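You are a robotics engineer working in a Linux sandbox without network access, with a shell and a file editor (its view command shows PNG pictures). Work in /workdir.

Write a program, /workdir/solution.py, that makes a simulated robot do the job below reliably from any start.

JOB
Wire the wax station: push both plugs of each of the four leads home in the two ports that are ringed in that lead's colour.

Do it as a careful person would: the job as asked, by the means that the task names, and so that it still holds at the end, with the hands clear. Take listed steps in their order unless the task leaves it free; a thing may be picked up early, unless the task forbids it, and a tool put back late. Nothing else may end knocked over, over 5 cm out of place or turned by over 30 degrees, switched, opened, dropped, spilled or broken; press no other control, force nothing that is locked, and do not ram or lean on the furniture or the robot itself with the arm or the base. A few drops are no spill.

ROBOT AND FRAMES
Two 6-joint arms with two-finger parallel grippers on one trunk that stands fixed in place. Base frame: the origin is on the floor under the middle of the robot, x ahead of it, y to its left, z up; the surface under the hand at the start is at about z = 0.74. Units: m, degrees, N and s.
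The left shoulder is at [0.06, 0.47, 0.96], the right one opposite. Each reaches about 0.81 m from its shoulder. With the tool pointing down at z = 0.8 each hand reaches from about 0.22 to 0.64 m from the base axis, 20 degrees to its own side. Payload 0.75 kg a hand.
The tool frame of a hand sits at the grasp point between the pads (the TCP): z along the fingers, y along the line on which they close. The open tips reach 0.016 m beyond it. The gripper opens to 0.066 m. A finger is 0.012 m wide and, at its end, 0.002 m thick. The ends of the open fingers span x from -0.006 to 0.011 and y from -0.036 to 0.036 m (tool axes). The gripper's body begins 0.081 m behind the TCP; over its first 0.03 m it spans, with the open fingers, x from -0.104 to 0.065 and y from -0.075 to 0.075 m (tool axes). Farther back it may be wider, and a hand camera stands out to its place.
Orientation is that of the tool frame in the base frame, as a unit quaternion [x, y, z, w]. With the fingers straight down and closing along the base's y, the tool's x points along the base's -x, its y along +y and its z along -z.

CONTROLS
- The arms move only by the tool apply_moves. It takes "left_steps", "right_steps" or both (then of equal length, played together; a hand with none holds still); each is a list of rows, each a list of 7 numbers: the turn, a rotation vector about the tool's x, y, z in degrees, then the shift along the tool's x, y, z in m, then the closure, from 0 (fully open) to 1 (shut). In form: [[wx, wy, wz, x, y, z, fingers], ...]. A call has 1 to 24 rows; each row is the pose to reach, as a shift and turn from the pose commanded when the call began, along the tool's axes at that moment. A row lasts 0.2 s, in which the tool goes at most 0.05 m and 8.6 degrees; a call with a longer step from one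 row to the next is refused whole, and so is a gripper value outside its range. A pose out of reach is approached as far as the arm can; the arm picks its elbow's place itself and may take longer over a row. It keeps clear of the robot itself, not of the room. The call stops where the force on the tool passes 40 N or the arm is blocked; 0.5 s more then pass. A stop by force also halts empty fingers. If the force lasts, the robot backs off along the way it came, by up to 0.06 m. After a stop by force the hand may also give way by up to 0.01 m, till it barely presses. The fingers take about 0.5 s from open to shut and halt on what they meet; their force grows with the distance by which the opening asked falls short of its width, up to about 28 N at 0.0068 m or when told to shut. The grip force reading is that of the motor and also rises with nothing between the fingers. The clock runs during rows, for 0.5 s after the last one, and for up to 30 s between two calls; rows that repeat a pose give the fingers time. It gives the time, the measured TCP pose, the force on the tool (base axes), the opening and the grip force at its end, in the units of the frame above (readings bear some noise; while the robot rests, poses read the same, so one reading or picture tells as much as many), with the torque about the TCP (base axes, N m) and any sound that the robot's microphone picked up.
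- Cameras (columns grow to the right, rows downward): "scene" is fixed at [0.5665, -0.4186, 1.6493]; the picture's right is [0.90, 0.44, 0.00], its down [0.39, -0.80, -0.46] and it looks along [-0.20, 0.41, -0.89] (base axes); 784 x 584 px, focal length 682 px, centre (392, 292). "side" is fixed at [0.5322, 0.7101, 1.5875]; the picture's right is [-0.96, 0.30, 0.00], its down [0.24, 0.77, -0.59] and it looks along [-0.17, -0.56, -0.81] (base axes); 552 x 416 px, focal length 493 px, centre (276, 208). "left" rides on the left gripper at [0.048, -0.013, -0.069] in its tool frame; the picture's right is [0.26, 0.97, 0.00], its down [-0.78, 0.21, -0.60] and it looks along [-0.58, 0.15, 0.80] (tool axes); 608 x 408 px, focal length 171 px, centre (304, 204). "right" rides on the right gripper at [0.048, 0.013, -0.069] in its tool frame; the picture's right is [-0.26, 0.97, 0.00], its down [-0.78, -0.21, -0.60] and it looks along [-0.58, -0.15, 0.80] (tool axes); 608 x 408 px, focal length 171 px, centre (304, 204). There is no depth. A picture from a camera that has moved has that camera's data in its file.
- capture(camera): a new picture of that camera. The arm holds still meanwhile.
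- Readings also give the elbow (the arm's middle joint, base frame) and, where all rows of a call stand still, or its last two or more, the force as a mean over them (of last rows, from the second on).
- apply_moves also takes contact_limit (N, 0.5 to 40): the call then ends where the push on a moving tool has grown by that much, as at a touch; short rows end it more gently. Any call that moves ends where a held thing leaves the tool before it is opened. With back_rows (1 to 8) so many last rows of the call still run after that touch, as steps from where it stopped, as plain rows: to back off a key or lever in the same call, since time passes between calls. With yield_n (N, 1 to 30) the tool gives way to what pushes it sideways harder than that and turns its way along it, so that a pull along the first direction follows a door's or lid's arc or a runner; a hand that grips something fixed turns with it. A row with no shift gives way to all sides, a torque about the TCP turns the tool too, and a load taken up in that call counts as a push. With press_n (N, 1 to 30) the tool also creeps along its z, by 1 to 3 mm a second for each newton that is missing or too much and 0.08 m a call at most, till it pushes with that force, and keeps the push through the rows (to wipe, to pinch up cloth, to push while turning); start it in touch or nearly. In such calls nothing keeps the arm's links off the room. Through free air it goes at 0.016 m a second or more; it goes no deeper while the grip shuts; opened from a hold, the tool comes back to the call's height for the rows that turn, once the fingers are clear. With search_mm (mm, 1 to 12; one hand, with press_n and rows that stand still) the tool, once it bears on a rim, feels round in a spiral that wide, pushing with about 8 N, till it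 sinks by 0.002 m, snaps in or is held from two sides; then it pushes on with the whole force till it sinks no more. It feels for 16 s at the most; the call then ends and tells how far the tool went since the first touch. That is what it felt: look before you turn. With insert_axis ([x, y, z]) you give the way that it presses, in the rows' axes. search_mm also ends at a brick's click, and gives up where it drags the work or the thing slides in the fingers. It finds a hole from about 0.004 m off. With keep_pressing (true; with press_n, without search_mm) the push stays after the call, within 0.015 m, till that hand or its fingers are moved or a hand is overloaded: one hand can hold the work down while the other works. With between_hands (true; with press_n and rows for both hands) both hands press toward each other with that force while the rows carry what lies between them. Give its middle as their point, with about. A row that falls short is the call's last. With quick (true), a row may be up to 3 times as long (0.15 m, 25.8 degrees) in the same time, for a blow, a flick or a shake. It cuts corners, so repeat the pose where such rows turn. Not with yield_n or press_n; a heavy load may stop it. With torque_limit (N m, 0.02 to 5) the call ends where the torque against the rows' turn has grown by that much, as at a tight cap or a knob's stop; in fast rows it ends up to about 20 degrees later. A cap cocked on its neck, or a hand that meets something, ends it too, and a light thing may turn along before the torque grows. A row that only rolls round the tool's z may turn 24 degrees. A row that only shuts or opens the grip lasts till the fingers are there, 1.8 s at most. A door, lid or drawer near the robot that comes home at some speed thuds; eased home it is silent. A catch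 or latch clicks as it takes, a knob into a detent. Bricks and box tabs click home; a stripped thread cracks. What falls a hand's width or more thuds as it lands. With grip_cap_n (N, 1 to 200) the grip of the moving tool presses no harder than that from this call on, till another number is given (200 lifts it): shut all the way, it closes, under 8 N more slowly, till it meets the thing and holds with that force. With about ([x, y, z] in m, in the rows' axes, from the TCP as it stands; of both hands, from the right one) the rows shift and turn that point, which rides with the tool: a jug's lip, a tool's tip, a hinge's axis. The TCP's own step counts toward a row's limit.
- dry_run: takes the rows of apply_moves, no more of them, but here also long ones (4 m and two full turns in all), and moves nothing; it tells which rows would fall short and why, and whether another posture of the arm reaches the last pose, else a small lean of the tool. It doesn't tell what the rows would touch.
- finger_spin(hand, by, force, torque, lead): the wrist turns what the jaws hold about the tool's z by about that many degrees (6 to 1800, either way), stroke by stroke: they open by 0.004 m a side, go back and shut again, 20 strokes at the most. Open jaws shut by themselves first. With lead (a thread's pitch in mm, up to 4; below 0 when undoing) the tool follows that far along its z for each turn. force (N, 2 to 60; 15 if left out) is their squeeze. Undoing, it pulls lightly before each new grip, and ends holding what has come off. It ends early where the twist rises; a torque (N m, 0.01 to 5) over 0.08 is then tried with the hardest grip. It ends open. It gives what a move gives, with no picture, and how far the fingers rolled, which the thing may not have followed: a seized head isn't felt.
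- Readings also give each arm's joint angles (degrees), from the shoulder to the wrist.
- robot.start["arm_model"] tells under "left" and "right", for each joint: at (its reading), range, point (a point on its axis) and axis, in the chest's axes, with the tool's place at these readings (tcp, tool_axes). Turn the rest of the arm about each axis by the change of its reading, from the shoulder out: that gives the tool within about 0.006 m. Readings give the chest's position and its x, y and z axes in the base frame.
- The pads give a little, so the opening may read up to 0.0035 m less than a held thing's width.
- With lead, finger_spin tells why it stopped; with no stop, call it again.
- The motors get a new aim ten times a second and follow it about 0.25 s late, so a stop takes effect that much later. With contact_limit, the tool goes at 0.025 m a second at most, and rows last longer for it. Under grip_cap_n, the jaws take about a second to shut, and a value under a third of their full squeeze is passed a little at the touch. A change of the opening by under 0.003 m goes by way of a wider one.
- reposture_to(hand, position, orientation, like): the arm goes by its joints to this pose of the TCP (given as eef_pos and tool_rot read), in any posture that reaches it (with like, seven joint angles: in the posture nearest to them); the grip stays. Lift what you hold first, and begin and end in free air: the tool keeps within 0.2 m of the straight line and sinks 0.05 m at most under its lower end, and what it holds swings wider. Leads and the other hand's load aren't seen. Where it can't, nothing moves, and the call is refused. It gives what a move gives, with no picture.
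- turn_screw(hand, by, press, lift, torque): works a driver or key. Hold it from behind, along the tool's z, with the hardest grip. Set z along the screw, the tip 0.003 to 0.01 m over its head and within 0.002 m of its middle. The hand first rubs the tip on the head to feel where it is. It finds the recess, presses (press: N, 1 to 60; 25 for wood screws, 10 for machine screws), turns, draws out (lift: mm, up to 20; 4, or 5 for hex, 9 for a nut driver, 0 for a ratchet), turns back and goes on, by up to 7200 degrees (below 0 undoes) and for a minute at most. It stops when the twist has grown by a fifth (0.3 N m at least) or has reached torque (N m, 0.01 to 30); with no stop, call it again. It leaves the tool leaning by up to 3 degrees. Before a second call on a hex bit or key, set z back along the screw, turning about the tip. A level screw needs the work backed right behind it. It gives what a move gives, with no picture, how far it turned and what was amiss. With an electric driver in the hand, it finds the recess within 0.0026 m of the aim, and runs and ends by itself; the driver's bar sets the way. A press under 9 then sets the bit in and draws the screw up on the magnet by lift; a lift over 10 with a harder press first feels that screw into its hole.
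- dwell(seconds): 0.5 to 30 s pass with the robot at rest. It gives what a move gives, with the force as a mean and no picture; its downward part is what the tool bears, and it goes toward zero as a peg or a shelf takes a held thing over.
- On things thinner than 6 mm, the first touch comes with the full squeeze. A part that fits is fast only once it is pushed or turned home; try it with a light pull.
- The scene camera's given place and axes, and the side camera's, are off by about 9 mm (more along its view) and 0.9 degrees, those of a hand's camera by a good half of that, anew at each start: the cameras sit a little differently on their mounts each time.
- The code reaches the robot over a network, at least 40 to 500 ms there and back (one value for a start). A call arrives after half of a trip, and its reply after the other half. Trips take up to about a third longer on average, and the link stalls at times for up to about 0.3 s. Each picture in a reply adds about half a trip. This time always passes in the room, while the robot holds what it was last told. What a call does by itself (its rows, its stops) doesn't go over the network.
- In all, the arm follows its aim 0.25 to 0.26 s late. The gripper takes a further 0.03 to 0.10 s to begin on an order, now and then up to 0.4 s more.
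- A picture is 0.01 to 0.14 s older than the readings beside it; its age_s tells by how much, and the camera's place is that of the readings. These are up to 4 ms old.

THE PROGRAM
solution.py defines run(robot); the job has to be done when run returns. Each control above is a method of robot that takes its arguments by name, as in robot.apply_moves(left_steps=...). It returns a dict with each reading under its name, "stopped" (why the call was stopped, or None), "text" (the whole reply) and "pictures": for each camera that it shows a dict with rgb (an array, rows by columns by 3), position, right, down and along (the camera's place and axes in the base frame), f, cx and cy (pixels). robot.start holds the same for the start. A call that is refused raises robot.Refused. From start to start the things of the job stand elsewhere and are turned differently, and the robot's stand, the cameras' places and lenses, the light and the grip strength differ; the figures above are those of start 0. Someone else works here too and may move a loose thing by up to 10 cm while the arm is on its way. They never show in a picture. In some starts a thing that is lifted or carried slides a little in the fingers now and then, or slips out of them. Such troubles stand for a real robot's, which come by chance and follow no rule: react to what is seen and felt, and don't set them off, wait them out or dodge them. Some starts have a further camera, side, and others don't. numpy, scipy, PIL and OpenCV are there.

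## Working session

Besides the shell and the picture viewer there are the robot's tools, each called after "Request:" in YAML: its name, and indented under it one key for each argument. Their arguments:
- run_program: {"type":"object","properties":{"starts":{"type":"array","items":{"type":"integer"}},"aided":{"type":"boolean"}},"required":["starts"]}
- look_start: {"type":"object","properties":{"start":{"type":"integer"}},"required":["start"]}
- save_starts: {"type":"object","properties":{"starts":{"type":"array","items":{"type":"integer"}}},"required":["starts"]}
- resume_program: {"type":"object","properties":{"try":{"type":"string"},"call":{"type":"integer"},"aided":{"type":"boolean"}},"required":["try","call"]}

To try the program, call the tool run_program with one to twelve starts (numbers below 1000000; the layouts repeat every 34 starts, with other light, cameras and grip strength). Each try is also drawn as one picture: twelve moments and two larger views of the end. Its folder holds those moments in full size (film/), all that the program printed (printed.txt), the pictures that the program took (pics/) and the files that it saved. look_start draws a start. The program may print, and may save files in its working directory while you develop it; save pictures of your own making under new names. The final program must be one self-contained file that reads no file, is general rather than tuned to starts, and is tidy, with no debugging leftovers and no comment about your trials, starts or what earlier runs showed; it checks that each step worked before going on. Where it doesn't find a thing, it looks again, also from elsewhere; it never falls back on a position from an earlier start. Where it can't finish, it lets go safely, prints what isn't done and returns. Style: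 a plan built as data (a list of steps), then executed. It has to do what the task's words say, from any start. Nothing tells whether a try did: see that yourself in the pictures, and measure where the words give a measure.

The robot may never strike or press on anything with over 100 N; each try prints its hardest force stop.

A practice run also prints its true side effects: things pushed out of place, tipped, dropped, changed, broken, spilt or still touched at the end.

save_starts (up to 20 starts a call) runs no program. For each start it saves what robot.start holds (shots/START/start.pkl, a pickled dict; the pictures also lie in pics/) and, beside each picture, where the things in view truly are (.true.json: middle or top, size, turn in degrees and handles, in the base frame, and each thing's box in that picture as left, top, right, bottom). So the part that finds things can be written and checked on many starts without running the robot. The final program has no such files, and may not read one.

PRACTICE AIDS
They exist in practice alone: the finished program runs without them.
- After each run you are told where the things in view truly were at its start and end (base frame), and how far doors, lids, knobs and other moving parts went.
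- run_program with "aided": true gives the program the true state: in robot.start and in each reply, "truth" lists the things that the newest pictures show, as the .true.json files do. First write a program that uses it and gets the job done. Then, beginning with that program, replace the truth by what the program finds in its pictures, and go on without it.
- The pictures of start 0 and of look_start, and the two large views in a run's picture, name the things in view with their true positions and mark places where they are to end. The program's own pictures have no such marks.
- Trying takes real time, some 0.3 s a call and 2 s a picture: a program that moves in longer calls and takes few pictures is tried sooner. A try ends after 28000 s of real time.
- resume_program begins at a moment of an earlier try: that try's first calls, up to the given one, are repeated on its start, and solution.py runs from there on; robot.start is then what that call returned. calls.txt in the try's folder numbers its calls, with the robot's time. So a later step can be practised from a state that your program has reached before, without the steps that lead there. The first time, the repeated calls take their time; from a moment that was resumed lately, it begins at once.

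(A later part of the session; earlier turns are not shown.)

Request:
run_program:
  starts: [8,9,10,11,13,14,15,16,17,21,28,29]

```text
start 8: the program ran to its end; ended at 682 s after 330 calls; force stops 0; side effects: none; picture: runs/016_start8/film.png
truly, at the start (base frame, m): green lead middle [0.381, 0.18, 0.743]; green plug middle [0.408, 0.424, 0.746], turned 172.0 degrees; green plug middle [0.339, -0.062, 0.746], turned -8.0 degrees; red lead middle [0.389, 0.264, 0.744]; red plug middle [0.387, 0.504, 0.746], turned 174.0 degrees; red plug middle [0.482, 0.055, 0.746], turned 45.0 degrees; blue lead middle [0.501, -0.018, 0.742]; blue plug middle [0.539, 0.225, 0.746], turned 169.0 degrees; blue plug middle [0.464, -0.261, 0.746], turned -8.0 degrees; yellow lead middle [0.515, 0.333, 0.743]; yellow plug middle [0.515, 0.581, 0.746], turned 0.0 degrees; yellow plug middle [0.513, 0.085, 0.746], turned 179.0 degrees
truly, at the end (base frame, m): green lead middle [0.446, -0.041, 0.766]; green plug middle [0.546, 0.122, 0.785], turned -58.0 degrees; green plug middle [0.546, -0.2, 0.785], turned -90.0 degrees; red lead middle [0.435, 0.307, 0.76]; red plug middle [0.545, 0.45, 0.785], turned -91.0 degrees; red plug middle [0.546, 0.178, 0.785], turned -92.0 degrees; blue lead middle [0.425, -0.025, 0.759]; blue plug middle [0.545, 0.066, 0.785], turned -99.0 degrees; blue plug middle [0.546, -0.07, 0.785], turned -108.0 degrees; yellow lead middle [0.423, 0.297, 0.761]; yellow plug middle [0.548, 0.39, 0.785], turned 89.0 degrees; yellow plug middle [0.548, 0.234, 0.785], turned 82.0 degrees
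Blue plug, right hand: seat it.
Blue plug, left hand: seat it.
Yellow plug, left hand: seat it.
Yellow plug, left hand: seat it.
Red plug, left hand: seat it.
Red plug, left hand: lay it.
Red plug, left hand: seat it.
Green plug, left hand: seat it.
Green plug, right hand: seat it.
Step 'inspect' failed: a green plug is loose.
Green plug, right hand: seat it.
Done: all eight plugs are home.

start 9: the program ran to its end; ended at 587 s after 282 calls; force stops 0; side effects: none; picture: runs/016_start9/film.png
truly, at the start (base frame, m): green lead middle [0.305, -0.126, 0.743]; green plug middle [0.266, 0.117, 0.746], turned -171.0 degrees; green plug middle [0.346, -0.368, 0.746], turned 10.0 degrees; red lead middle [0.346, 0.064, 0.744]; red plug middle [0.323, 0.308, 0.746], turned -172.0 degrees; red plug middle [0.385, -0.177, 0.746], turned 11.0 degrees; blue lead middle [0.456, -0.109, 0.742]; blue plug middle [0.452, 0.137, 0.746], turned 179.0 degrees; blue plug middle [0.461, -0.355, 0.746], turned 2.0 degrees; yellow lead middle [0.379, 0.02, 0.743]; yellow plug middle [0.426, 0.263, 0.746], turned -11.0 degrees; yellow plug middle [0.327, -0.222, 0.746], turned 169.0 degrees
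truly, at the end (base frame, m): green lead middle [0.399, -0.143, 0.761]; green plug middle [0.495, 0.022, 0.786], turned 97.0 degrees; green plug middle [0.496, -0.3, 0.785], turned 88.0 degrees; red lead middle [0.385, 0.206, 0.762]; red plug middle [0.496, 0.35, 0.785], turned -92.0 degrees; red plug middle [0.496, 0.077, 0.785], turned -82.0 degrees; blue lead middle [0.374, -0.08, 0.766]; blue plug middle [0.496, -0.034, 0.785], turned -104.0 degrees; blue plug middle [0.495, -0.17, 0.785], turned -90.0 degrees; yellow lead middle [0.372, 0.203, 0.76]; yellow plug middle [0.498, 0.29, 0.785], turned 89.0 degrees; yellow plug middle [0.498, 0.134, 0.785], turned 89.0 degrees
Blue plug, left hand: seat it.
Blue plug, right hand: seat it.
Yellow plug, left hand: seat it.
Yellow plug, left hand: seat it.
Red plug, right hand: seat it.
Red plug, left hand: seat it.
Green plug, right hand: seat it.
Green plug, right hand: seat it.
Done: all eight plugs are home.

start 10: the program ran to its end; ended at 579 s after 313 calls; force stops 0; side effects: none; picture: runs/016_start10/film.png
truly, at the start (base frame, m): green lead middle [0.268, 0.056, 0.743]; green plug middle [0.251, 0.301, 0.746], turned -176.0 degrees; green plug middle [0.286, -0.189, 0.746], turned 5.0 degrees; red lead middle [0.397, 0.076, 0.744]; red plug middle [0.363, 0.32, 0.746], turned -175.0 degrees; red plug middle [0.461, -0.16, 0.746], turned 20.0 degrees; blue lead middle [0.41, 0.011, 0.742]; blue plug middle [0.448, 0.25, 0.746], turned 173.0 degrees; blue plug middle [0.362, -0.227, 0.746], turned -6.0 degrees; yellow lead middle [0.418, 0.163, 0.744]; yellow plug middle [0.376, 0.404, 0.746], turned 9.0 degrees; yellow plug middle [0.395, -0.079, 0.747], turned -180.0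 degrees
truly, at the end (base frame, m): green lead middle [0.397, -0.142, 0.762]; green plug middle [0.495, 0.022, 0.786], turned -97.0 degrees; green plug middle [0.495, -0.3, 0.786], turned -85.0 degrees; red lead middle [0.396, 0.19, 0.761]; red plug middle [0.495, 0.35, 0.786], turned -100.0 degrees; red plug middle [0.495, 0.077, 0.785], turned -75.0 degrees; blue lead middle [0.426, -0.047, 0.764]; blue plug middle [0.495, -0.033, 0.786], turned -101.0 degrees; blue plug middle [0.495, -0.17, 0.786], turned -88.0 degrees; yellow lead middle [0.403, 0.157, 0.764]; yellow plug middle [0.498, 0.29, 0.785], turned -85.0 degrees; yellow plug middle [0.497, 0.134, 0.785], turned -90.0 degrees
Yellow plug, left hand: seat it.
Yellow plug, left hand: seat it.
Step 'inspect' failed: a yellow plug is loose.
Yellow plug, left hand: seat it.
Red plug, right hand: seat it.
Red plug, left hand: seat it.
Blue plug, left hand: seat it.
Blue plug, right hand: seat it.
Green plug, left hand: seat it.
Green plug, right hand: seat it.
Step 'inspect' failed: a green plug is loose.
Green plug, right hand: seat it.
Done: all eight plugs are home.

start 11: the program ran to its end; ended at 621 s after 313 calls; force stops 0; side effects: none; picture: runs/016_start11/film.png
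truly, at the start (base frame, m): green lead middle [0.3, -0.113, 0.743]; green plug middle [0.331, 0.131, 0.746], turned 173.0 degrees; green plug middle [0.272, -0.357, 0.746], turned -6.0 degrees; red lead middle [0.401, 0.061, 0.743]; red plug middle [0.347, 0.3, 0.747], turned 10.0 degrees; red plug middle [0.44, -0.182, 0.746], turned -171.0 degrees; blue lead middle [0.471, 0.09, 0.742]; blue plug middle [0.46, 0.336, 0.746], turned -180.0 degrees; blue plug middle [0.482, -0.155, 0.746], turned 4.0 degrees; yellow lead middle [0.373, 0.171, 0.743]; yellow plug middle [0.355, 0.418, 0.746], turned 6.0 degrees; yellow plug middle [0.389, -0.077, 0.746], turned -177.0 degrees
truly, at the end (base frame, m): green lead middle [0.401, -0.134, 0.764]; green plug middle [0.495, 0.023, 0.786], turned 90.0 degrees; green plug middle [0.495, -0.299, 0.785], turned 88.0 degrees; red lead middle [0.386, 0.211, 0.759]; red plug middle [0.495, 0.35, 0.785], turned 93.0 degrees; red plug middle [0.495, 0.079, 0.785], turned 84.0 degrees; blue lead middle [0.447, -0.039, 0.784]; blue plug middle [0.496, -0.034, 0.784], turned -84.0 degrees; blue plug middle [0.495, -0.169, 0.785], turned 87.0 degrees; yellow lead middle [0.428, 0.14, 0.776]; yellow plug middle [0.498, 0.29, 0.785], turned 89.0 degrees; yellow plug middle [0.498, 0.134, 0.785], turned 91.0 degrees
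Blue plug, left hand: seat it.
Blue plug, left hand: lay it.
Blue plug, right hand: seat it.
Red plug, left hand: seat it.
Red plug, left hand: seat it.
Yellow plug, left hand: seat it.
Yellow plug, left hand: seat it.
Green plug, right hand: seat it.
Green plug, left hand: seat it.
Done: all eight plugs are home.

start 13: the program ran to its end; ended at 687 s after 380 calls; force stops 2, the hardest at 56 N; side effects: none; picture: runs/016_start13/film.png
truly, at the start (base frame, m): green lead middle [0.419, -0.033, 0.746]; green plug middle [0.373, 0.2, 0.746], turned -4.0 degrees; green plug middle [0.501, -0.259, 0.746], turned -170.0 degrees; red lead middle [0.295, 0.071, 0.743]; red plug middle [0.291, 0.317, 0.746], turned -180.0 degrees; red plug middle [0.3, -0.174, 0.746], turned 2.0 degrees; blue lead middle [0.39, -0.181, 0.743]; blue plug middle [0.397, 0.064, 0.746], turned 177.0 degrees; blue plug middle [0.398, -0.425, 0.746], turned 5.0 degrees; yellow lead middle [0.466, 0.143, 0.743]; yellow plug middle [0.448, 0.39, 0.746], turned 5.0 degrees; yellow plug middle [0.482, -0.105, 0.746], turned -177.0 degrees
truly, at the end (base frame, m): green lead middle [0.398, -0.231, 0.763]; green plug middle [0.496, -0.078, 0.784], turned 96.0 degrees; green plug middle [0.496, -0.4, 0.785], turned -91.0 degrees; red lead middle [0.386, 0.105, 0.762]; red plug middle [0.496, 0.25, 0.785], turned -90.0 degrees; red plug middle [0.496, -0.022, 0.785], turned -89.0 degrees; blue lead middle [0.372, -0.215, 0.762]; blue plug middle [0.496, -0.134, 0.786], turned 107.0 degrees; blue plug middle [0.496, -0.27, 0.785], turned -111.0 degrees; yellow lead middle [0.426, 0.036, 0.779]; yellow plug middle [0.498, 0.19, 0.785], turned -90.0 degrees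; yellow plug middle [0.498, 0.034, 0.785], turned -91.0 degrees
Yellow plug, left hand: seat it.
Green plug, left hand: seat it.
Green plug, right hand: seat it.
Yellow plug, left hand: seat it.
Blue plug, right hand: seat it.
Blue plug, left hand: lay it.
Blue plug, right hand: seat it.
Step 'seat' failed: the right arm stopped in row 5 (right hand): the arm was blocked; the commanded pose is now the measured one.
Step 'inspect' failed: a blue port is empty.
Blue plug, right hand: lay it.
Step 'review' failed: the right arm stopped in row 13 (right hand): the arm was blocked; the commanded pose is now the measured one.
Step 'search' failed: the right arm stopped in row 3 (right hand): the force on the tool passed its limit at 56 N (the readings are from after the stop); the commanded pose is now the measured one.
Step 'search' failed: the right arm stopped in row 3 (right hand): the force on the tool passed its limit at 48 N (the readings are from after the stop); the commanded pose is now the measured one.
Blue plug, right hand: seat it.
Red plug, right hand: seat it.
Red plug, left hand: seat it.
Step 'inspect' failed: a yellow plug is loose.
Yellow plug, left hand: seat it.
Step 'inspect' failed: a yellow plug is loose.
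Yellow plug, left hand: seat it.
Done: all eight plugs are home.

start 14: the program ran to its end; ended at 590 s after 333 calls; force stops 0; side effects: none; picture: runs/016_start14/film.png
truly, at the start (base frame, m): green lead middle [0.299, 0.064, 0.743]; green plug middle [0.274, 0.309, 0.746], turned -174.0 degrees; green plug middle [0.327, -0.179, 0.746], turned 7.0 degrees; red lead middle [0.321, 0.217, 0.743]; red plug middle [0.335, 0.462, 0.746], turned 176.0 degrees; red plug middle [0.319, -0.028, 0.746], turned 4.0 degrees; blue lead middle [0.376, 0.016, 0.742]; blue plug middle [0.379, 0.256, 0.746], turned 5.0 degrees; blue plug middle [0.372, -0.224, 0.746], turned -171.0 degrees; yellow lead middle [0.359, 0.104, 0.744]; yellow plug middle [0.347, 0.352, 0.746], turned 175.0 degrees; yellow plug middle [0.395, -0.142, 0.746], turned 6.0 degrees
truly, at the end (base frame, m): green lead middle [0.407, -0.093, 0.765]; green plug middle [0.496, 0.072, 0.785], turned 95.0 degrees; green plug middle [0.495, -0.25, 0.786], turned 93.0 degrees; red lead middle [0.386, 0.257, 0.761]; red plug middle [0.495, 0.4, 0.785], turned 97.0 degrees; red plug middle [0.496, 0.128, 0.785], turned 80.0 degrees; blue lead middle [0.369, -0.066, 0.764]; blue plug middle [0.496, 0.016, 0.785], turned -90.0 degrees; blue plug middle [0.495, -0.12, 0.785], turned 103.0 degrees; yellow lead middle [0.371, 0.258, 0.761]; yellow plug middle [0.498, 0.34, 0.785], turned 97.0 degrees; yellow plug middle [0.498, 0.184, 0.785], turned -87.0 degrees
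Blue plug, right hand: seat it.
Blue plug, left hand: seat it.
Yellow plug, right hand: lay it.
Red plug, left hand: seat it.
Red plug, left hand: lay it.
Red plug, left hand: seat it.
Yellow plug, left hand: seat it.
Yellow plug, left hand: seat it.
Green plug, left hand: seat it.
Green plug, right hand: seat it.
Step 'inspect' failed: a blue plug is loose.
Blue plug, left hand: seat it.
Done: all eight plugs are home.

start 15: the program ran to its end; ended at 612 s after 313 calls; force stops 0; side effects: none; picture: runs/016_start15/film.png
truly, at the start (base frame, m): green lead middle [0.385, -0.173, 0.743]; green plug middle [0.431, 0.069, 0.746], turned 169.0 degrees; green plug middle [0.34, -0.414, 0.746], turned -10.0 degrees; red lead middle [0.328, 0.047, 0.743]; red plug middle [0.366, 0.29, 0.746], turned 171.0 degrees; red plug middle [0.292, -0.196, 0.746], turned -8.0 degrees; blue lead middle [0.469, 0.06, 0.743]; blue plug middle [0.478, 0.3, 0.746], turned -176.0 degrees; blue plug middle [0.453, -0.181, 0.746], turned 3.0 degrees; yellow lead middle [0.458, 0.195, 0.743]; yellow plug middle [0.448, 0.443, 0.746], turned 1.0 degrees; yellow plug middle [0.493, -0.049, 0.747], turned -172.0 degrees
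truly, at the end (base frame, m): green lead middle [0.401, -0.137, 0.758]; green plug middle [0.496, 0.022, 0.785], turned 88.0 degrees; green plug middle [0.496, -0.3, 0.785], turned 96.0 degrees; red lead middle [0.384, 0.207, 0.763]; red plug middle [0.496, 0.35, 0.786], turned -92.0 degrees; red plug middle [0.496, 0.078, 0.785], turned -90.0 degrees; blue lead middle [0.397, -0.06, 0.762]; blue plug middle [0.496, -0.034, 0.785], turned -90.0 degrees; blue plug middle [0.495, -0.17, 0.785], turned 89.0 degrees; yellow lead middle [0.432, 0.138, 0.772]; yellow plug middle [0.498, 0.29, 0.785], turned 90.0 degrees; yellow plug middle [0.498, 0.134, 0.785], turned 90.0 degrees
Blue plug, right hand: seat it.
Yellow plug, left hand: seat it.
Yellow plug, left hand: seat it.
Blue plug, left hand: seat it.
Green plug, right hand: seat it.
Green plug, right hand: seat it.
Red plug, right hand: seat it.
Red plug, left hand: seat it.
Step 'inspect' failed: a yellow plug is loose.
Yellow plug, left hand: seat it.
Done: all eight plugs are home.

start 16: the program ran to its end; ended at 533 s after 285 calls; force stops 0; side effects: none; picture: runs/016_start16/film.png
truly, at the start (base frame, m): green lead middle [0.378, 0.066, 0.743]; green plug middle [0.441, 0.304, 0.746], turned 165.0 degrees; green plug middle [0.317, -0.172, 0.746], turned -14.0 degrees; red lead middle [0.287, 0.15, 0.743]; red plug middle [0.263, 0.395, 0.746], turned -175.0 degrees; red plug middle [0.313, -0.094, 0.746], turned 6.0 degrees; blue lead middle [0.402, -0.011, 0.743]; blue plug middle [0.452, 0.227, 0.747], turned 175.0 degrees; blue plug middle [0.347, -0.249, 0.746], turned -13.0 degrees; yellow lead middle [0.465, 0.196, 0.743]; yellow plug middle [0.504, 0.44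, 0.746], turned -11.0 degrees; yellow plug middle [0.421, -0.047, 0.746], turned 169.0 degrees
truly, at the end (base frame, m): green lead middle [0.414, -0.145, 0.762]; green plug middle [0.496, 0.023, 0.785], turned -92.0 degrees; green plug middle [0.495, -0.3, 0.786], turned -38.0 degrees; red lead middle [0.386, 0.208, 0.761]; red plug middle [0.496, 0.35, 0.785], turned 101.0 degrees; red plug middle [0.496, 0.078, 0.785], turned 95.0 degrees; blue lead middle [0.431, -0.047, 0.766]; blue plug middle [0.496, -0.034, 0.785], turned 98.0 degrees; blue plug middle [0.496, -0.17, 0.785], turned 90.0 degrees; yellow lead middle [0.443, 0.135, 0.775]; yellow plug middle [0.498, 0.29, 0.785], turned -86.0 degrees; yellow plug middle [0.498, 0.133, 0.785], turned -91.0 degrees
Yellow plug, left hand: seat it.
Yellow plug, left hand: seat it.
Green plug, right hand: seat it.
Green plug, left hand: seat it.
Blue plug, right hand: seat it.
Blue plug, left hand: seat it.
Red plug, left hand: seat it.
Red plug, left hand: seat it.
Done: all eight plugs are home.

start 17: the program ran to its end; ended at 608 s after 302 calls; force stops 0; side effects: none; picture: runs/016_start17/film.png
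truly, at the start (base frame, m): green lead middle [0.302, 0.043, 0.743]; green plug middle [0.356, 0.282, 0.746], turned 167.0 degrees; green plug middle [0.249, -0.197, 0.746], turned -12.0 degrees; red lead middle [0.375, 0.023, 0.743]; red plug middle [0.432, 0.262, 0.746], turned 166.0 degrees; red plug middle [0.32, -0.216, 0.746], turned -13.0 degrees; blue lead middle [0.431, -0.04, 0.742]; blue plug middle [0.485, 0.2, 0.746], turned 165.0 degrees; blue plug middle [0.377, -0.28, 0.746], turned -11.0 degrees; yellow lead middle [0.438, 0.195, 0.743]; yellow plug middle [0.492, 0.437, 0.746], turned -12.0 degrees; yellow plug middle [0.383, -0.046, 0.746], turned 167.0 degrees
truly, at the end (base frame, m): green lead middle [0.394, -0.141, 0.768]; green plug middle [0.496, 0.022, 0.785], turned -90.0 degrees; green plug middle [0.495, -0.3, 0.786], turned -85.0 degrees; red lead middle [0.386, 0.206, 0.761]; red plug middle [0.496, 0.35, 0.785], turned -89.0 degrees; red plug middle [0.495, 0.077, 0.786], turned -86.0 degrees; blue lead middle [0.371, -0.106, 0.76]; blue plug middle [0.496, -0.034, 0.785], turned -90.0 degrees; blue plug middle [0.496, -0.17, 0.785], turned 82.0 degrees; yellow lead middle [0.375, 0.189, 0.762]; yellow plug middle [0.498, 0.29, 0.785], turned -89.0 degrees; yellow plug middle [0.498, 0.134, 0.785], turned -90.0 degrees
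Blue plug, right hand: seat it.
Blue plug, right hand: seat it.
Yellow plug, left hand: seat it.
Yellow plug, left hand: seat it.
Red plug, right hand: seat it.
Red plug, left hand: seat it.
Green plug, left hand: seat it.
Green plug, right hand: seat it.
Step 'inspect' failed: a blue plug is loose.
Blue plug, right hand: seat it.
Done: all eight plugs are home.

start 21: the program ran to its end; ended at 1536 s after 813 calls; force stops 1, the hardest at 40 N; side effects: none; picture: runs/016_start21/film.png
truly, at the start (base frame, m): green lead middle [0.352, 0.04, 0.743]; green plug middle [0.289, 0.275, 0.746], turned -161.0 degrees; green plug middle [0.415, -0.197, 0.746], turned 15.0 degrees; red lead middle [0.338, 0.275, 0.743]; red plug middle [0.328, 0.521, 0.746], turned 1.0 degrees; red plug middle [0.338, 0.03, 0.747], turned 176.0 degrees; blue lead middle [0.429, -0.036, 0.743]; blue plug middle [0.449, 0.207, 0.747], turned 164.0 degrees; blue plug middle [0.429, -0.282, 0.746], turned -1.0 degrees; yellow lead middle [0.439, 0.186, 0.743]; yellow plug middle [0.379, 0.427, 0.746], turned 14.0 degrees; yellow plug middle [0.494, -0.056, 0.746], turned -172.0 degrees
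truly, at the end (base frame, m): green lead middle [0.443, -0.096, 0.785]; green plug middle [0.496, 0.022, 0.785], turned 92.0 degrees; green plug middle [0.496, -0.3, 0.785], turned 90.0 degrees; red lead middle [0.405, 0.181, 0.761]; red plug middle [0.496, 0.35, 0.785], turned 93.0 degrees; red plug middle [0.496, 0.078, 0.785], turned 90.0 degrees; blue lead middle [0.38, -0.074, 0.763]; blue plug middle [0.496, -0.034, 0.785], turned 90.0 degrees; blue plug middle [0.496, -0.17, 0.785], turned 89.0 degrees; yellow lead middle [0.389, 0.178, 0.76]; yellow plug middle [0.498, 0.29, 0.785], turned 59.0 degrees; yellow plug middle [0.498, 0.134, 0.785], turned -92.0 degrees
Yellow plug, left hand: seat it.
Yellow plug, left hand: seat it.
Blue plug, right hand: seat it.
Blue plug, left hand: seat it.
Green plug, left hand: seat it.
Green plug, right hand: seat it.
Red plug, left hand: seat it.
Red plug, right hand: lay it.
Red plug, left hand: seat it.
Step 'inspect' failed: a red plug is loose.
Red plug, left hand: seat it.
Step 'grasp' failed: the fingers did not close on the plug alone.
Red plug, left hand: seat it.
Step 'hover' failed: a red port is empty.
Red plug, left hand: lay it.
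Step 'grasp' failed: the fingers did not close on the plug alone.
Red plug, left hand: lay it.
Step 'grasp' failed: the fingers did not close on the plug alone.
Red plug, left hand: seat it.
Step 'inspect' failed: a red plug is loose.
Red plug, left hand: seat it.
Step 'inspect' failed: a red plug is loose.
Red plug, left hand: seat it.
Step 'inspect' failed: the left arm stopped in row 5 (left hand): the force on the tool passed its limit at 40 N (the readings are from after the stop); the commanded pose is now the measured one.
Step 'inspect' failed: a red plug is loose.
Step 'inspect' failed: a red port is empty.
Step 'inspect' failed: a green plug is loose.
Step 'inspect' failed: a blue plug is loose.
Step 'inspect' failed: a green port is empty.
Blue plug, right hand: seat it.
Red plug, left hand: seat it.
Red plug, left hand: lay it.
Step 'grasp' failed: the fingers did not close on the plug alone.
Green plug, left hand: seat it.
Green plug, right hand: seat it.
Red plug, left hand: seat it.
Red plug, left hand: seat it.
Step 'inspect' failed: a green plug is loose.
Green plug, left hand: seat it.
Step 'inspect' failed: a green plug is loose.
Green plug, right hand: seat it.
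Done: all eight plugs are home.

start 28: the program ran to its end; ended at 698 s after 380 calls; force stops 0; side effects: none; picture: runs/016_start28/film.png
truly, at the start (base frame, m): green lead middle [0.295, -0.072, 0.743]; green plug middle [0.28, 0.174, 0.746], turned -177.0 degrees; green plug middle [0.311, -0.317, 0.746], turned 4.0 degrees; red lead middle [0.386, 0.17, 0.743]; red plug middle [0.328, 0.409, 0.746], turned -167.0 degrees; red plug middle [0.446, -0.068, 0.746], turned 14.0 degrees; blue lead middle [0.368, -0.067, 0.742]; blue plug middle [0.343, 0.178, 0.746], turned -177.0 degrees; blue plug middle [0.392, -0.312, 0.746], turned 7.0 degrees; yellow lead middle [0.471, 0.171, 0.743]; yellow plug middle [0.449, 0.418, 0.746], turned 6.0 degrees; yellow plug middle [0.492, -0.076, 0.746], turned -176.0 degrees
truly, at the end (base frame, m): green lead middle [0.395, -0.142, 0.768]; green plug middle [0.496, 0.022, 0.785], turned -111.0 degrees; green plug middle [0.496, -0.3, 0.785], turned -106.0 degrees; red lead middle [0.386, 0.21, 0.76]; red plug middle [0.495, 0.35, 0.786], turned 124.0 degrees; red plug middle [0.496, 0.078, 0.784], turned 99.0 degrees; blue lead middle [0.372, -0.114, 0.76]; blue plug middle [0.496, -0.034, 0.785], turned -91.0 degrees; blue plug middle [0.496, -0.17, 0.785], turned -88.0 degrees; yellow lead middle [0.405, 0.146, 0.766]; yellow plug middle [0.498, 0.29, 0.785], turned 93.0 degrees; yellow plug middle [0.498, 0.134, 0.785], turned 95.0 degrees
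Yellow plug, left hand: seat it.
Yellow plug, left hand: seat it.
Red plug, left hand: seat it.
Red plug, left hand: seat it.
Blue plug, right hand: seat it.
Blue plug, left hand: seat it.
Step 'seat' failed: the plug slipped out.
Blue plug, left hand: lay it.
Step 'grasp' failed: the fingers did not close on the plug alone.
Blue plug, left hand: lay it.
Blue plug, left hand: seat it.
Green plug, left hand: seat it.
Green plug, right hand: seat it.
Step 'inspect' failed: a red plug is loose.
Red plug, left hand: seat it.
Step 'inspect' failed: a yellow plug is loose.
Yellow plug, left hand: seat it.
Done: all eight plugs are home.

start 29: the program ran to its end; ended at 703 s after 364 calls; force stops 0; side effects: none; picture: runs/016_start29/film.png
truly, at the start (base frame, m): green lead middle [0.259, -0.101, 0.743]; green plug middle [0.256, 0.145, 0.746], turned -180.0 degrees; green plug middle [0.264, -0.346, 0.746], turned 2.0 degrees; red lead middle [0.363, 0.124, 0.743]; red plug middle [0.349, 0.365, 0.746], turned -178.0 degrees; red plug middle [0.456, -0.082, 0.746], turned 51.0 degrees; blue lead middle [0.368, -0.045, 0.743]; blue plug middle [0.334, 0.198, 0.747], turned 1.0 degrees; blue plug middle [0.389, -0.29, 0.746], turned -176.0 degrees; yellow lead middle [0.488, 0.235, 0.743]; yellow plug middle [0.471, 0.483, 0.746], turned 4.0 degrees; yellow plug middle [0.503, -0.012, 0.746], turned -177.0 degrees
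truly, at the end (base frame, m): green lead middle [0.395, -0.141, 0.767]; green plug middle [0.496, 0.022, 0.786], turned -96.0 degrees; green plug middle [0.496, -0.3, 0.786], turned -86.0 degrees; red lead middle [0.433, 0.158, 0.78]; red plug middle [0.496, 0.35, 0.785], turned -93.0 degrees; red plug middle [0.496, 0.078, 0.785], turned -92.0 degrees; blue lead middle [0.386, -0.068, 0.76]; blue plug middle [0.496, -0.034, 0.785], turned -90.0 degrees; blue plug middle [0.496, -0.17, 0.785], turned 92.0 degrees; yellow lead middle [0.387, 0.256, 0.765]; yellow plug middle [0.498, 0.29, 0.785], turned 87.0 degrees; yellow plug middle [0.498, 0.134, 0.785], turned -88.0 degrees
Yellow plug, left hand: seat it.
Yellow plug, left hand: seat it.
Red plug, left hand: seat it.
Red plug, left hand: lay it.
Red plug, left hand: seat it.
Blue plug, right hand: seat it.
Blue plug, left hand: lay it.
Blue plug, left hand: seat it.
Green plug, left hand: seat it.
Green plug, right hand: seat it.
Step 'inspect' failed: a red plug is loose.
Red plug, left hand: seat it.
Step 'inspect' failed: a red plug is loose.
Red plug, left hand: seat it.
Done: all eight plugs are home.
```

```bash
cd /workdir && cat dev/br.py && python3 dev/br.py 016_start13 | sed -n 1,400p | cut -c1-220 | awk '/PLAN/||/\*\*/||/MOVE/||/STOP/||/HEARD/||/TEXT/'
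```

```text
"""br.py rundir-prefix [from to]: brief log, feeds on one line"""
import sys,re,glob
f=glob.glob(f'/workdir/runs/{sys.argv[1]}*')[0]+'/dbg.txt'
a,b=(int(x) for x in sys.argv[2:4]) if len(sys.argv)>3 else (0,99999)
acc=''
for l in open(f):
    m=re.match(r'\[(\d+) t=(\d+) p=(\d+)\] +(.*)',l)
    if not m: print(l.rstrip()); continue
    c,t,p,s=m.groups()
    if not a<=int(c)<=b: continue
    s=re.sub(r' +',' ',s).replace('[ ','[').replace(' ]',']')
    if s.startswith('went') or re.match(r'\*\* \w+ plug',s) and not re.match(r'\*\* \w+ plug, (left|right)',s): continue
    if s.startswith('**') and 'plug, ' in s: acc+=' '+s.split(', ')[1]; continue
    if s.startswith('feed'):
        m=re.match(r'feed (\S+) \[(.*?)\]',s); v=[float(x) for x in m[2].split()]; F=float(m[1])
        acc+=f" {F:.0f}:{v[0]:.1f}"+(f"({v[1]:.1f},{v[2]:.1f})" if abs(F)<5 else ''); continue
    if s.startswith('settled'): acc+=' S'; continue
    if s.startswith('HEARD'): acc+=' '+s[6:].upper(); continue
    if s.startswith('STOP'): acc+=' BLK' if 'blocked' in s else ' '+s; continue
    if s.startswith('down'): acc+=' '+s.split(' F')[0]; continue
    if s.startswith('gap'): acc+=' '+s; continue
    if s.startswith('ring'): acc+=' ring'+s[s.index('['):].replace('-0. ','0 ').replace('0. ','0 ').replace('[0 ','['); continue
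    if s.startswith('PLAN review'): acc+=' (review)'; continue
    if acc: print('     '+acc); acc=''
    if s.startswith('fit'): acc=f" p{p} "+s.replace('pitch ','p').replace('yaw ','y').replace('share ','s'); continue
    if s.startswith('PLAN'): s='PLAN '+s.split('|')[1]
    print(f'[{c} t{t} p{p}]',s)
print('     '+acc)
[0 t0 p0] PLAN 
[33 t57 p16] PLAN  b[396, -424, 741]-85 g[499, -251, 741]-80 r[297, -169, 741]-89 y[480, -102, 741]-87 r[287, 313, 741]91 g[369, 197, 741]87 b[395, 65, 741]88 y[443, 389, 741]94
[33 t57 p16] MOVE cost 0.01 y[443, 389, 741]94 port y 0.191 hold [1.2 0. 12.8] tilt 30 roll 0 gap 0.024 seat 0 tail y[480, -102, 741]-87 crowd 0.00
[62 t130 p20] PLAN  r[286, 320, 741]91 g[369, 201, 741]87 b[394, 65, 741]88 y[439, 19, 742]-80 b[396, -424, 741]-85? g[499, -251, 741]-80? r[297, -169, 741]-89?
[62 t130 p20] MOVE cost 0.81 g[369, 201, 741]87 port y -0.076 hold [1.2 0. 12.8] tilt 30 roll 0 gap 0.024 seat -30 tail g[499, -251, 741]-80? crowd 0.00
[95 t197 p24] PLAN  b[391, 66, 741]89 g[414, -127, 741]-84 r[286, 320, 741]91? b[396, -424, 741]-85? r[297, -169, 741]-89?
[97 t202 p25] PLAN  y[312, 194, 741]-52 r[287, 316, 741]91 b[391, 66, 741]89 g[414, -127, 741]-84 b[396, -424, 741]-85? r[297, -169, 741]-89?
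[97 t202 p25] MOVE cost 0.80 g[414, -127, 741]-84 port y -0.399 hold [0.9 0. 12.2] tilt 22 roll 0 gap 0.024 seat -15 tail None crowd 0.00
[126 t252 p29] PLAN  y[312, 197, 741]-52 r[287, 320, 741]91 b[392, 64, 741]90 b[396, -424, 741]-85? r[297, -169, 741]-89?
[126 t252 p29] MOVE cost 1.18 y[312, 197, 741]-52 port y 0.035 hold [4.8 0. 13.1] tilt 30 roll -15 gap 0.024 seat -5 tail None crowd 0.01
[156 t305 p34] PLAN  b[394, -425, 741]-85 b[391, 65, 741]89 r[287, 320, 741]91? r[297, -169, 741]-89?
[156 t305 p34] MOVE cost 0.01 b[394, -425, 741]-85 port y -0.269 hold [1.2 0. 12.8] tilt 30 roll 0 gap 0.024 seat -5 tail None crowd 0.00
[185 t352 p38] PLAN  b[392, 81, 741]87 r[287, 320, 741]91? r[297, -169, 741]-89?
[185 t352 p38] MOVE cost 2.23 b[392, 81, 741]87 port y -0.133 hold [8.8 0. 9.6] tilt 5 roll 0 gap 0.019 seat None tail None crowd 0.00
[200 t383 p40] PLAN  b[352, 50, 741]71 r[287, 320, 741]91? r[297, -169, 741]-89?
[200 t383 p40] MOVE cost 0.29 b[352, 50, 741]71 port y -0.133 hold [1.2 0. 12.8] tilt 30 roll 0 gap 0.024 seat 0 tail None crowd 0.00
[212 t409 p42] ** Step 'seat' failed: the right arm stopped in row 5 (right hand): the arm was blocked; the commanded pose is now the measured one.
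[217 t420 p42] PLAN  r[287, 320, 741]91? r[297, -169, 741]-89? b[400, -20, 741]90?
[219 t424 p43] ** Step 'inspect' failed: a blue port is empty.
[221 t428 p44] PLAN  b[410, -20, 741]48 r[287, 320, 741]91? r[297, -169, 741]-89?
[221 t428 p44] MOVE cost 3.15 b[410, -20, 741]48 port y -0.133 hold [1.2 0. 14.7] tilt 5 roll 0 gap 0.019 seat None tail None crowd 0.00
[233 t458 p45] ** Step 'review' failed: the right arm stopped in row 13 (right hand): the arm was blocked; the commanded pose is now the measured one.
[233 t458 p45] PLAN  r[287, 320, 741]91? r[297, -169, 741]-89?
      STOP stopped in row 3 (right hand): the force on the tool passed its limit 
[234 t459 p45] ** Step 'search' failed: the right arm stopped in row 3 (right hand): the force on the tool passed its limit at 56 N (the readings are from after the stop); the commanded pose is now the measured one.
      STOP stopped in row 3 (right hand): the force on the tool passed its limit 
[235 t461 p45] ** Step 'search' failed: the right arm stopped in row 3 (right hand): the force on the tool passed its limit at 48 N (the readings are from after the stop); the commanded pose is now the measured one.
[237 t464 p46] PLAN  b[400, -78, 741]45 r[287, 320, 741]91? r[297, -169, 741]-89?
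[237 t464 p46] MOVE cost 2.84 b[400, -78, 741]45 port y -0.133 hold [-0.4 0. 16.1] tilt 30 roll -15 gap 0.019 seat 0 tail None crowd 0.04
[264 t506 p50] PLAN  r[281, -174, 741]-98 r[287, 320, 741]91?
[264 t506 p50] MOVE cost 0.30 r[281, -174, 741]-98 port y -0.021 hold [1.7 0. 13.8] tilt 30 roll -8 gap 0.024 seat 10 tail None crowd 0.00
[291 t552 p54] PLAN  r[279, 338, 741]93
[291 t552 p54] MOVE cost 0.27 r[279, 338, 741]93 port y 0.251 hold [1.2 0. 12.8] tilt 30 roll 0 gap 0.024 seat 5 tail None crowd 0.00
[318 t597 p57] PLAN 
[320 t600 p58] ** Step 'inspect' failed: a yellow plug is loose.
[320 t600 p58] PLAN 
[320 t600 p58] MOVE cost 0.00 y[492, 191, 780]0 port y 0.191 hold [1.2 0. 12.8] tilt 30 roll 0 gap 0.024 seat 0 tail None crowd 0.01
[339 t624 p60] PLAN 
[343 t631 p62] ** Step 'inspect' failed: a yellow plug is loose.
[343 t631 p62] PLAN 
[343 t631 p62] MOVE cost 0.00 y[493, 35, 780]0 port y 0.035 hold [1.2 0. 12.8] tilt 30 roll -5 gap 0.024 seat -5 tail None crowd 0.00
[362 t656 p64] PLAN 
[377 t682 p71] PLAN 
[380 t687 p71] ** Done: all eight plugs are home.
```

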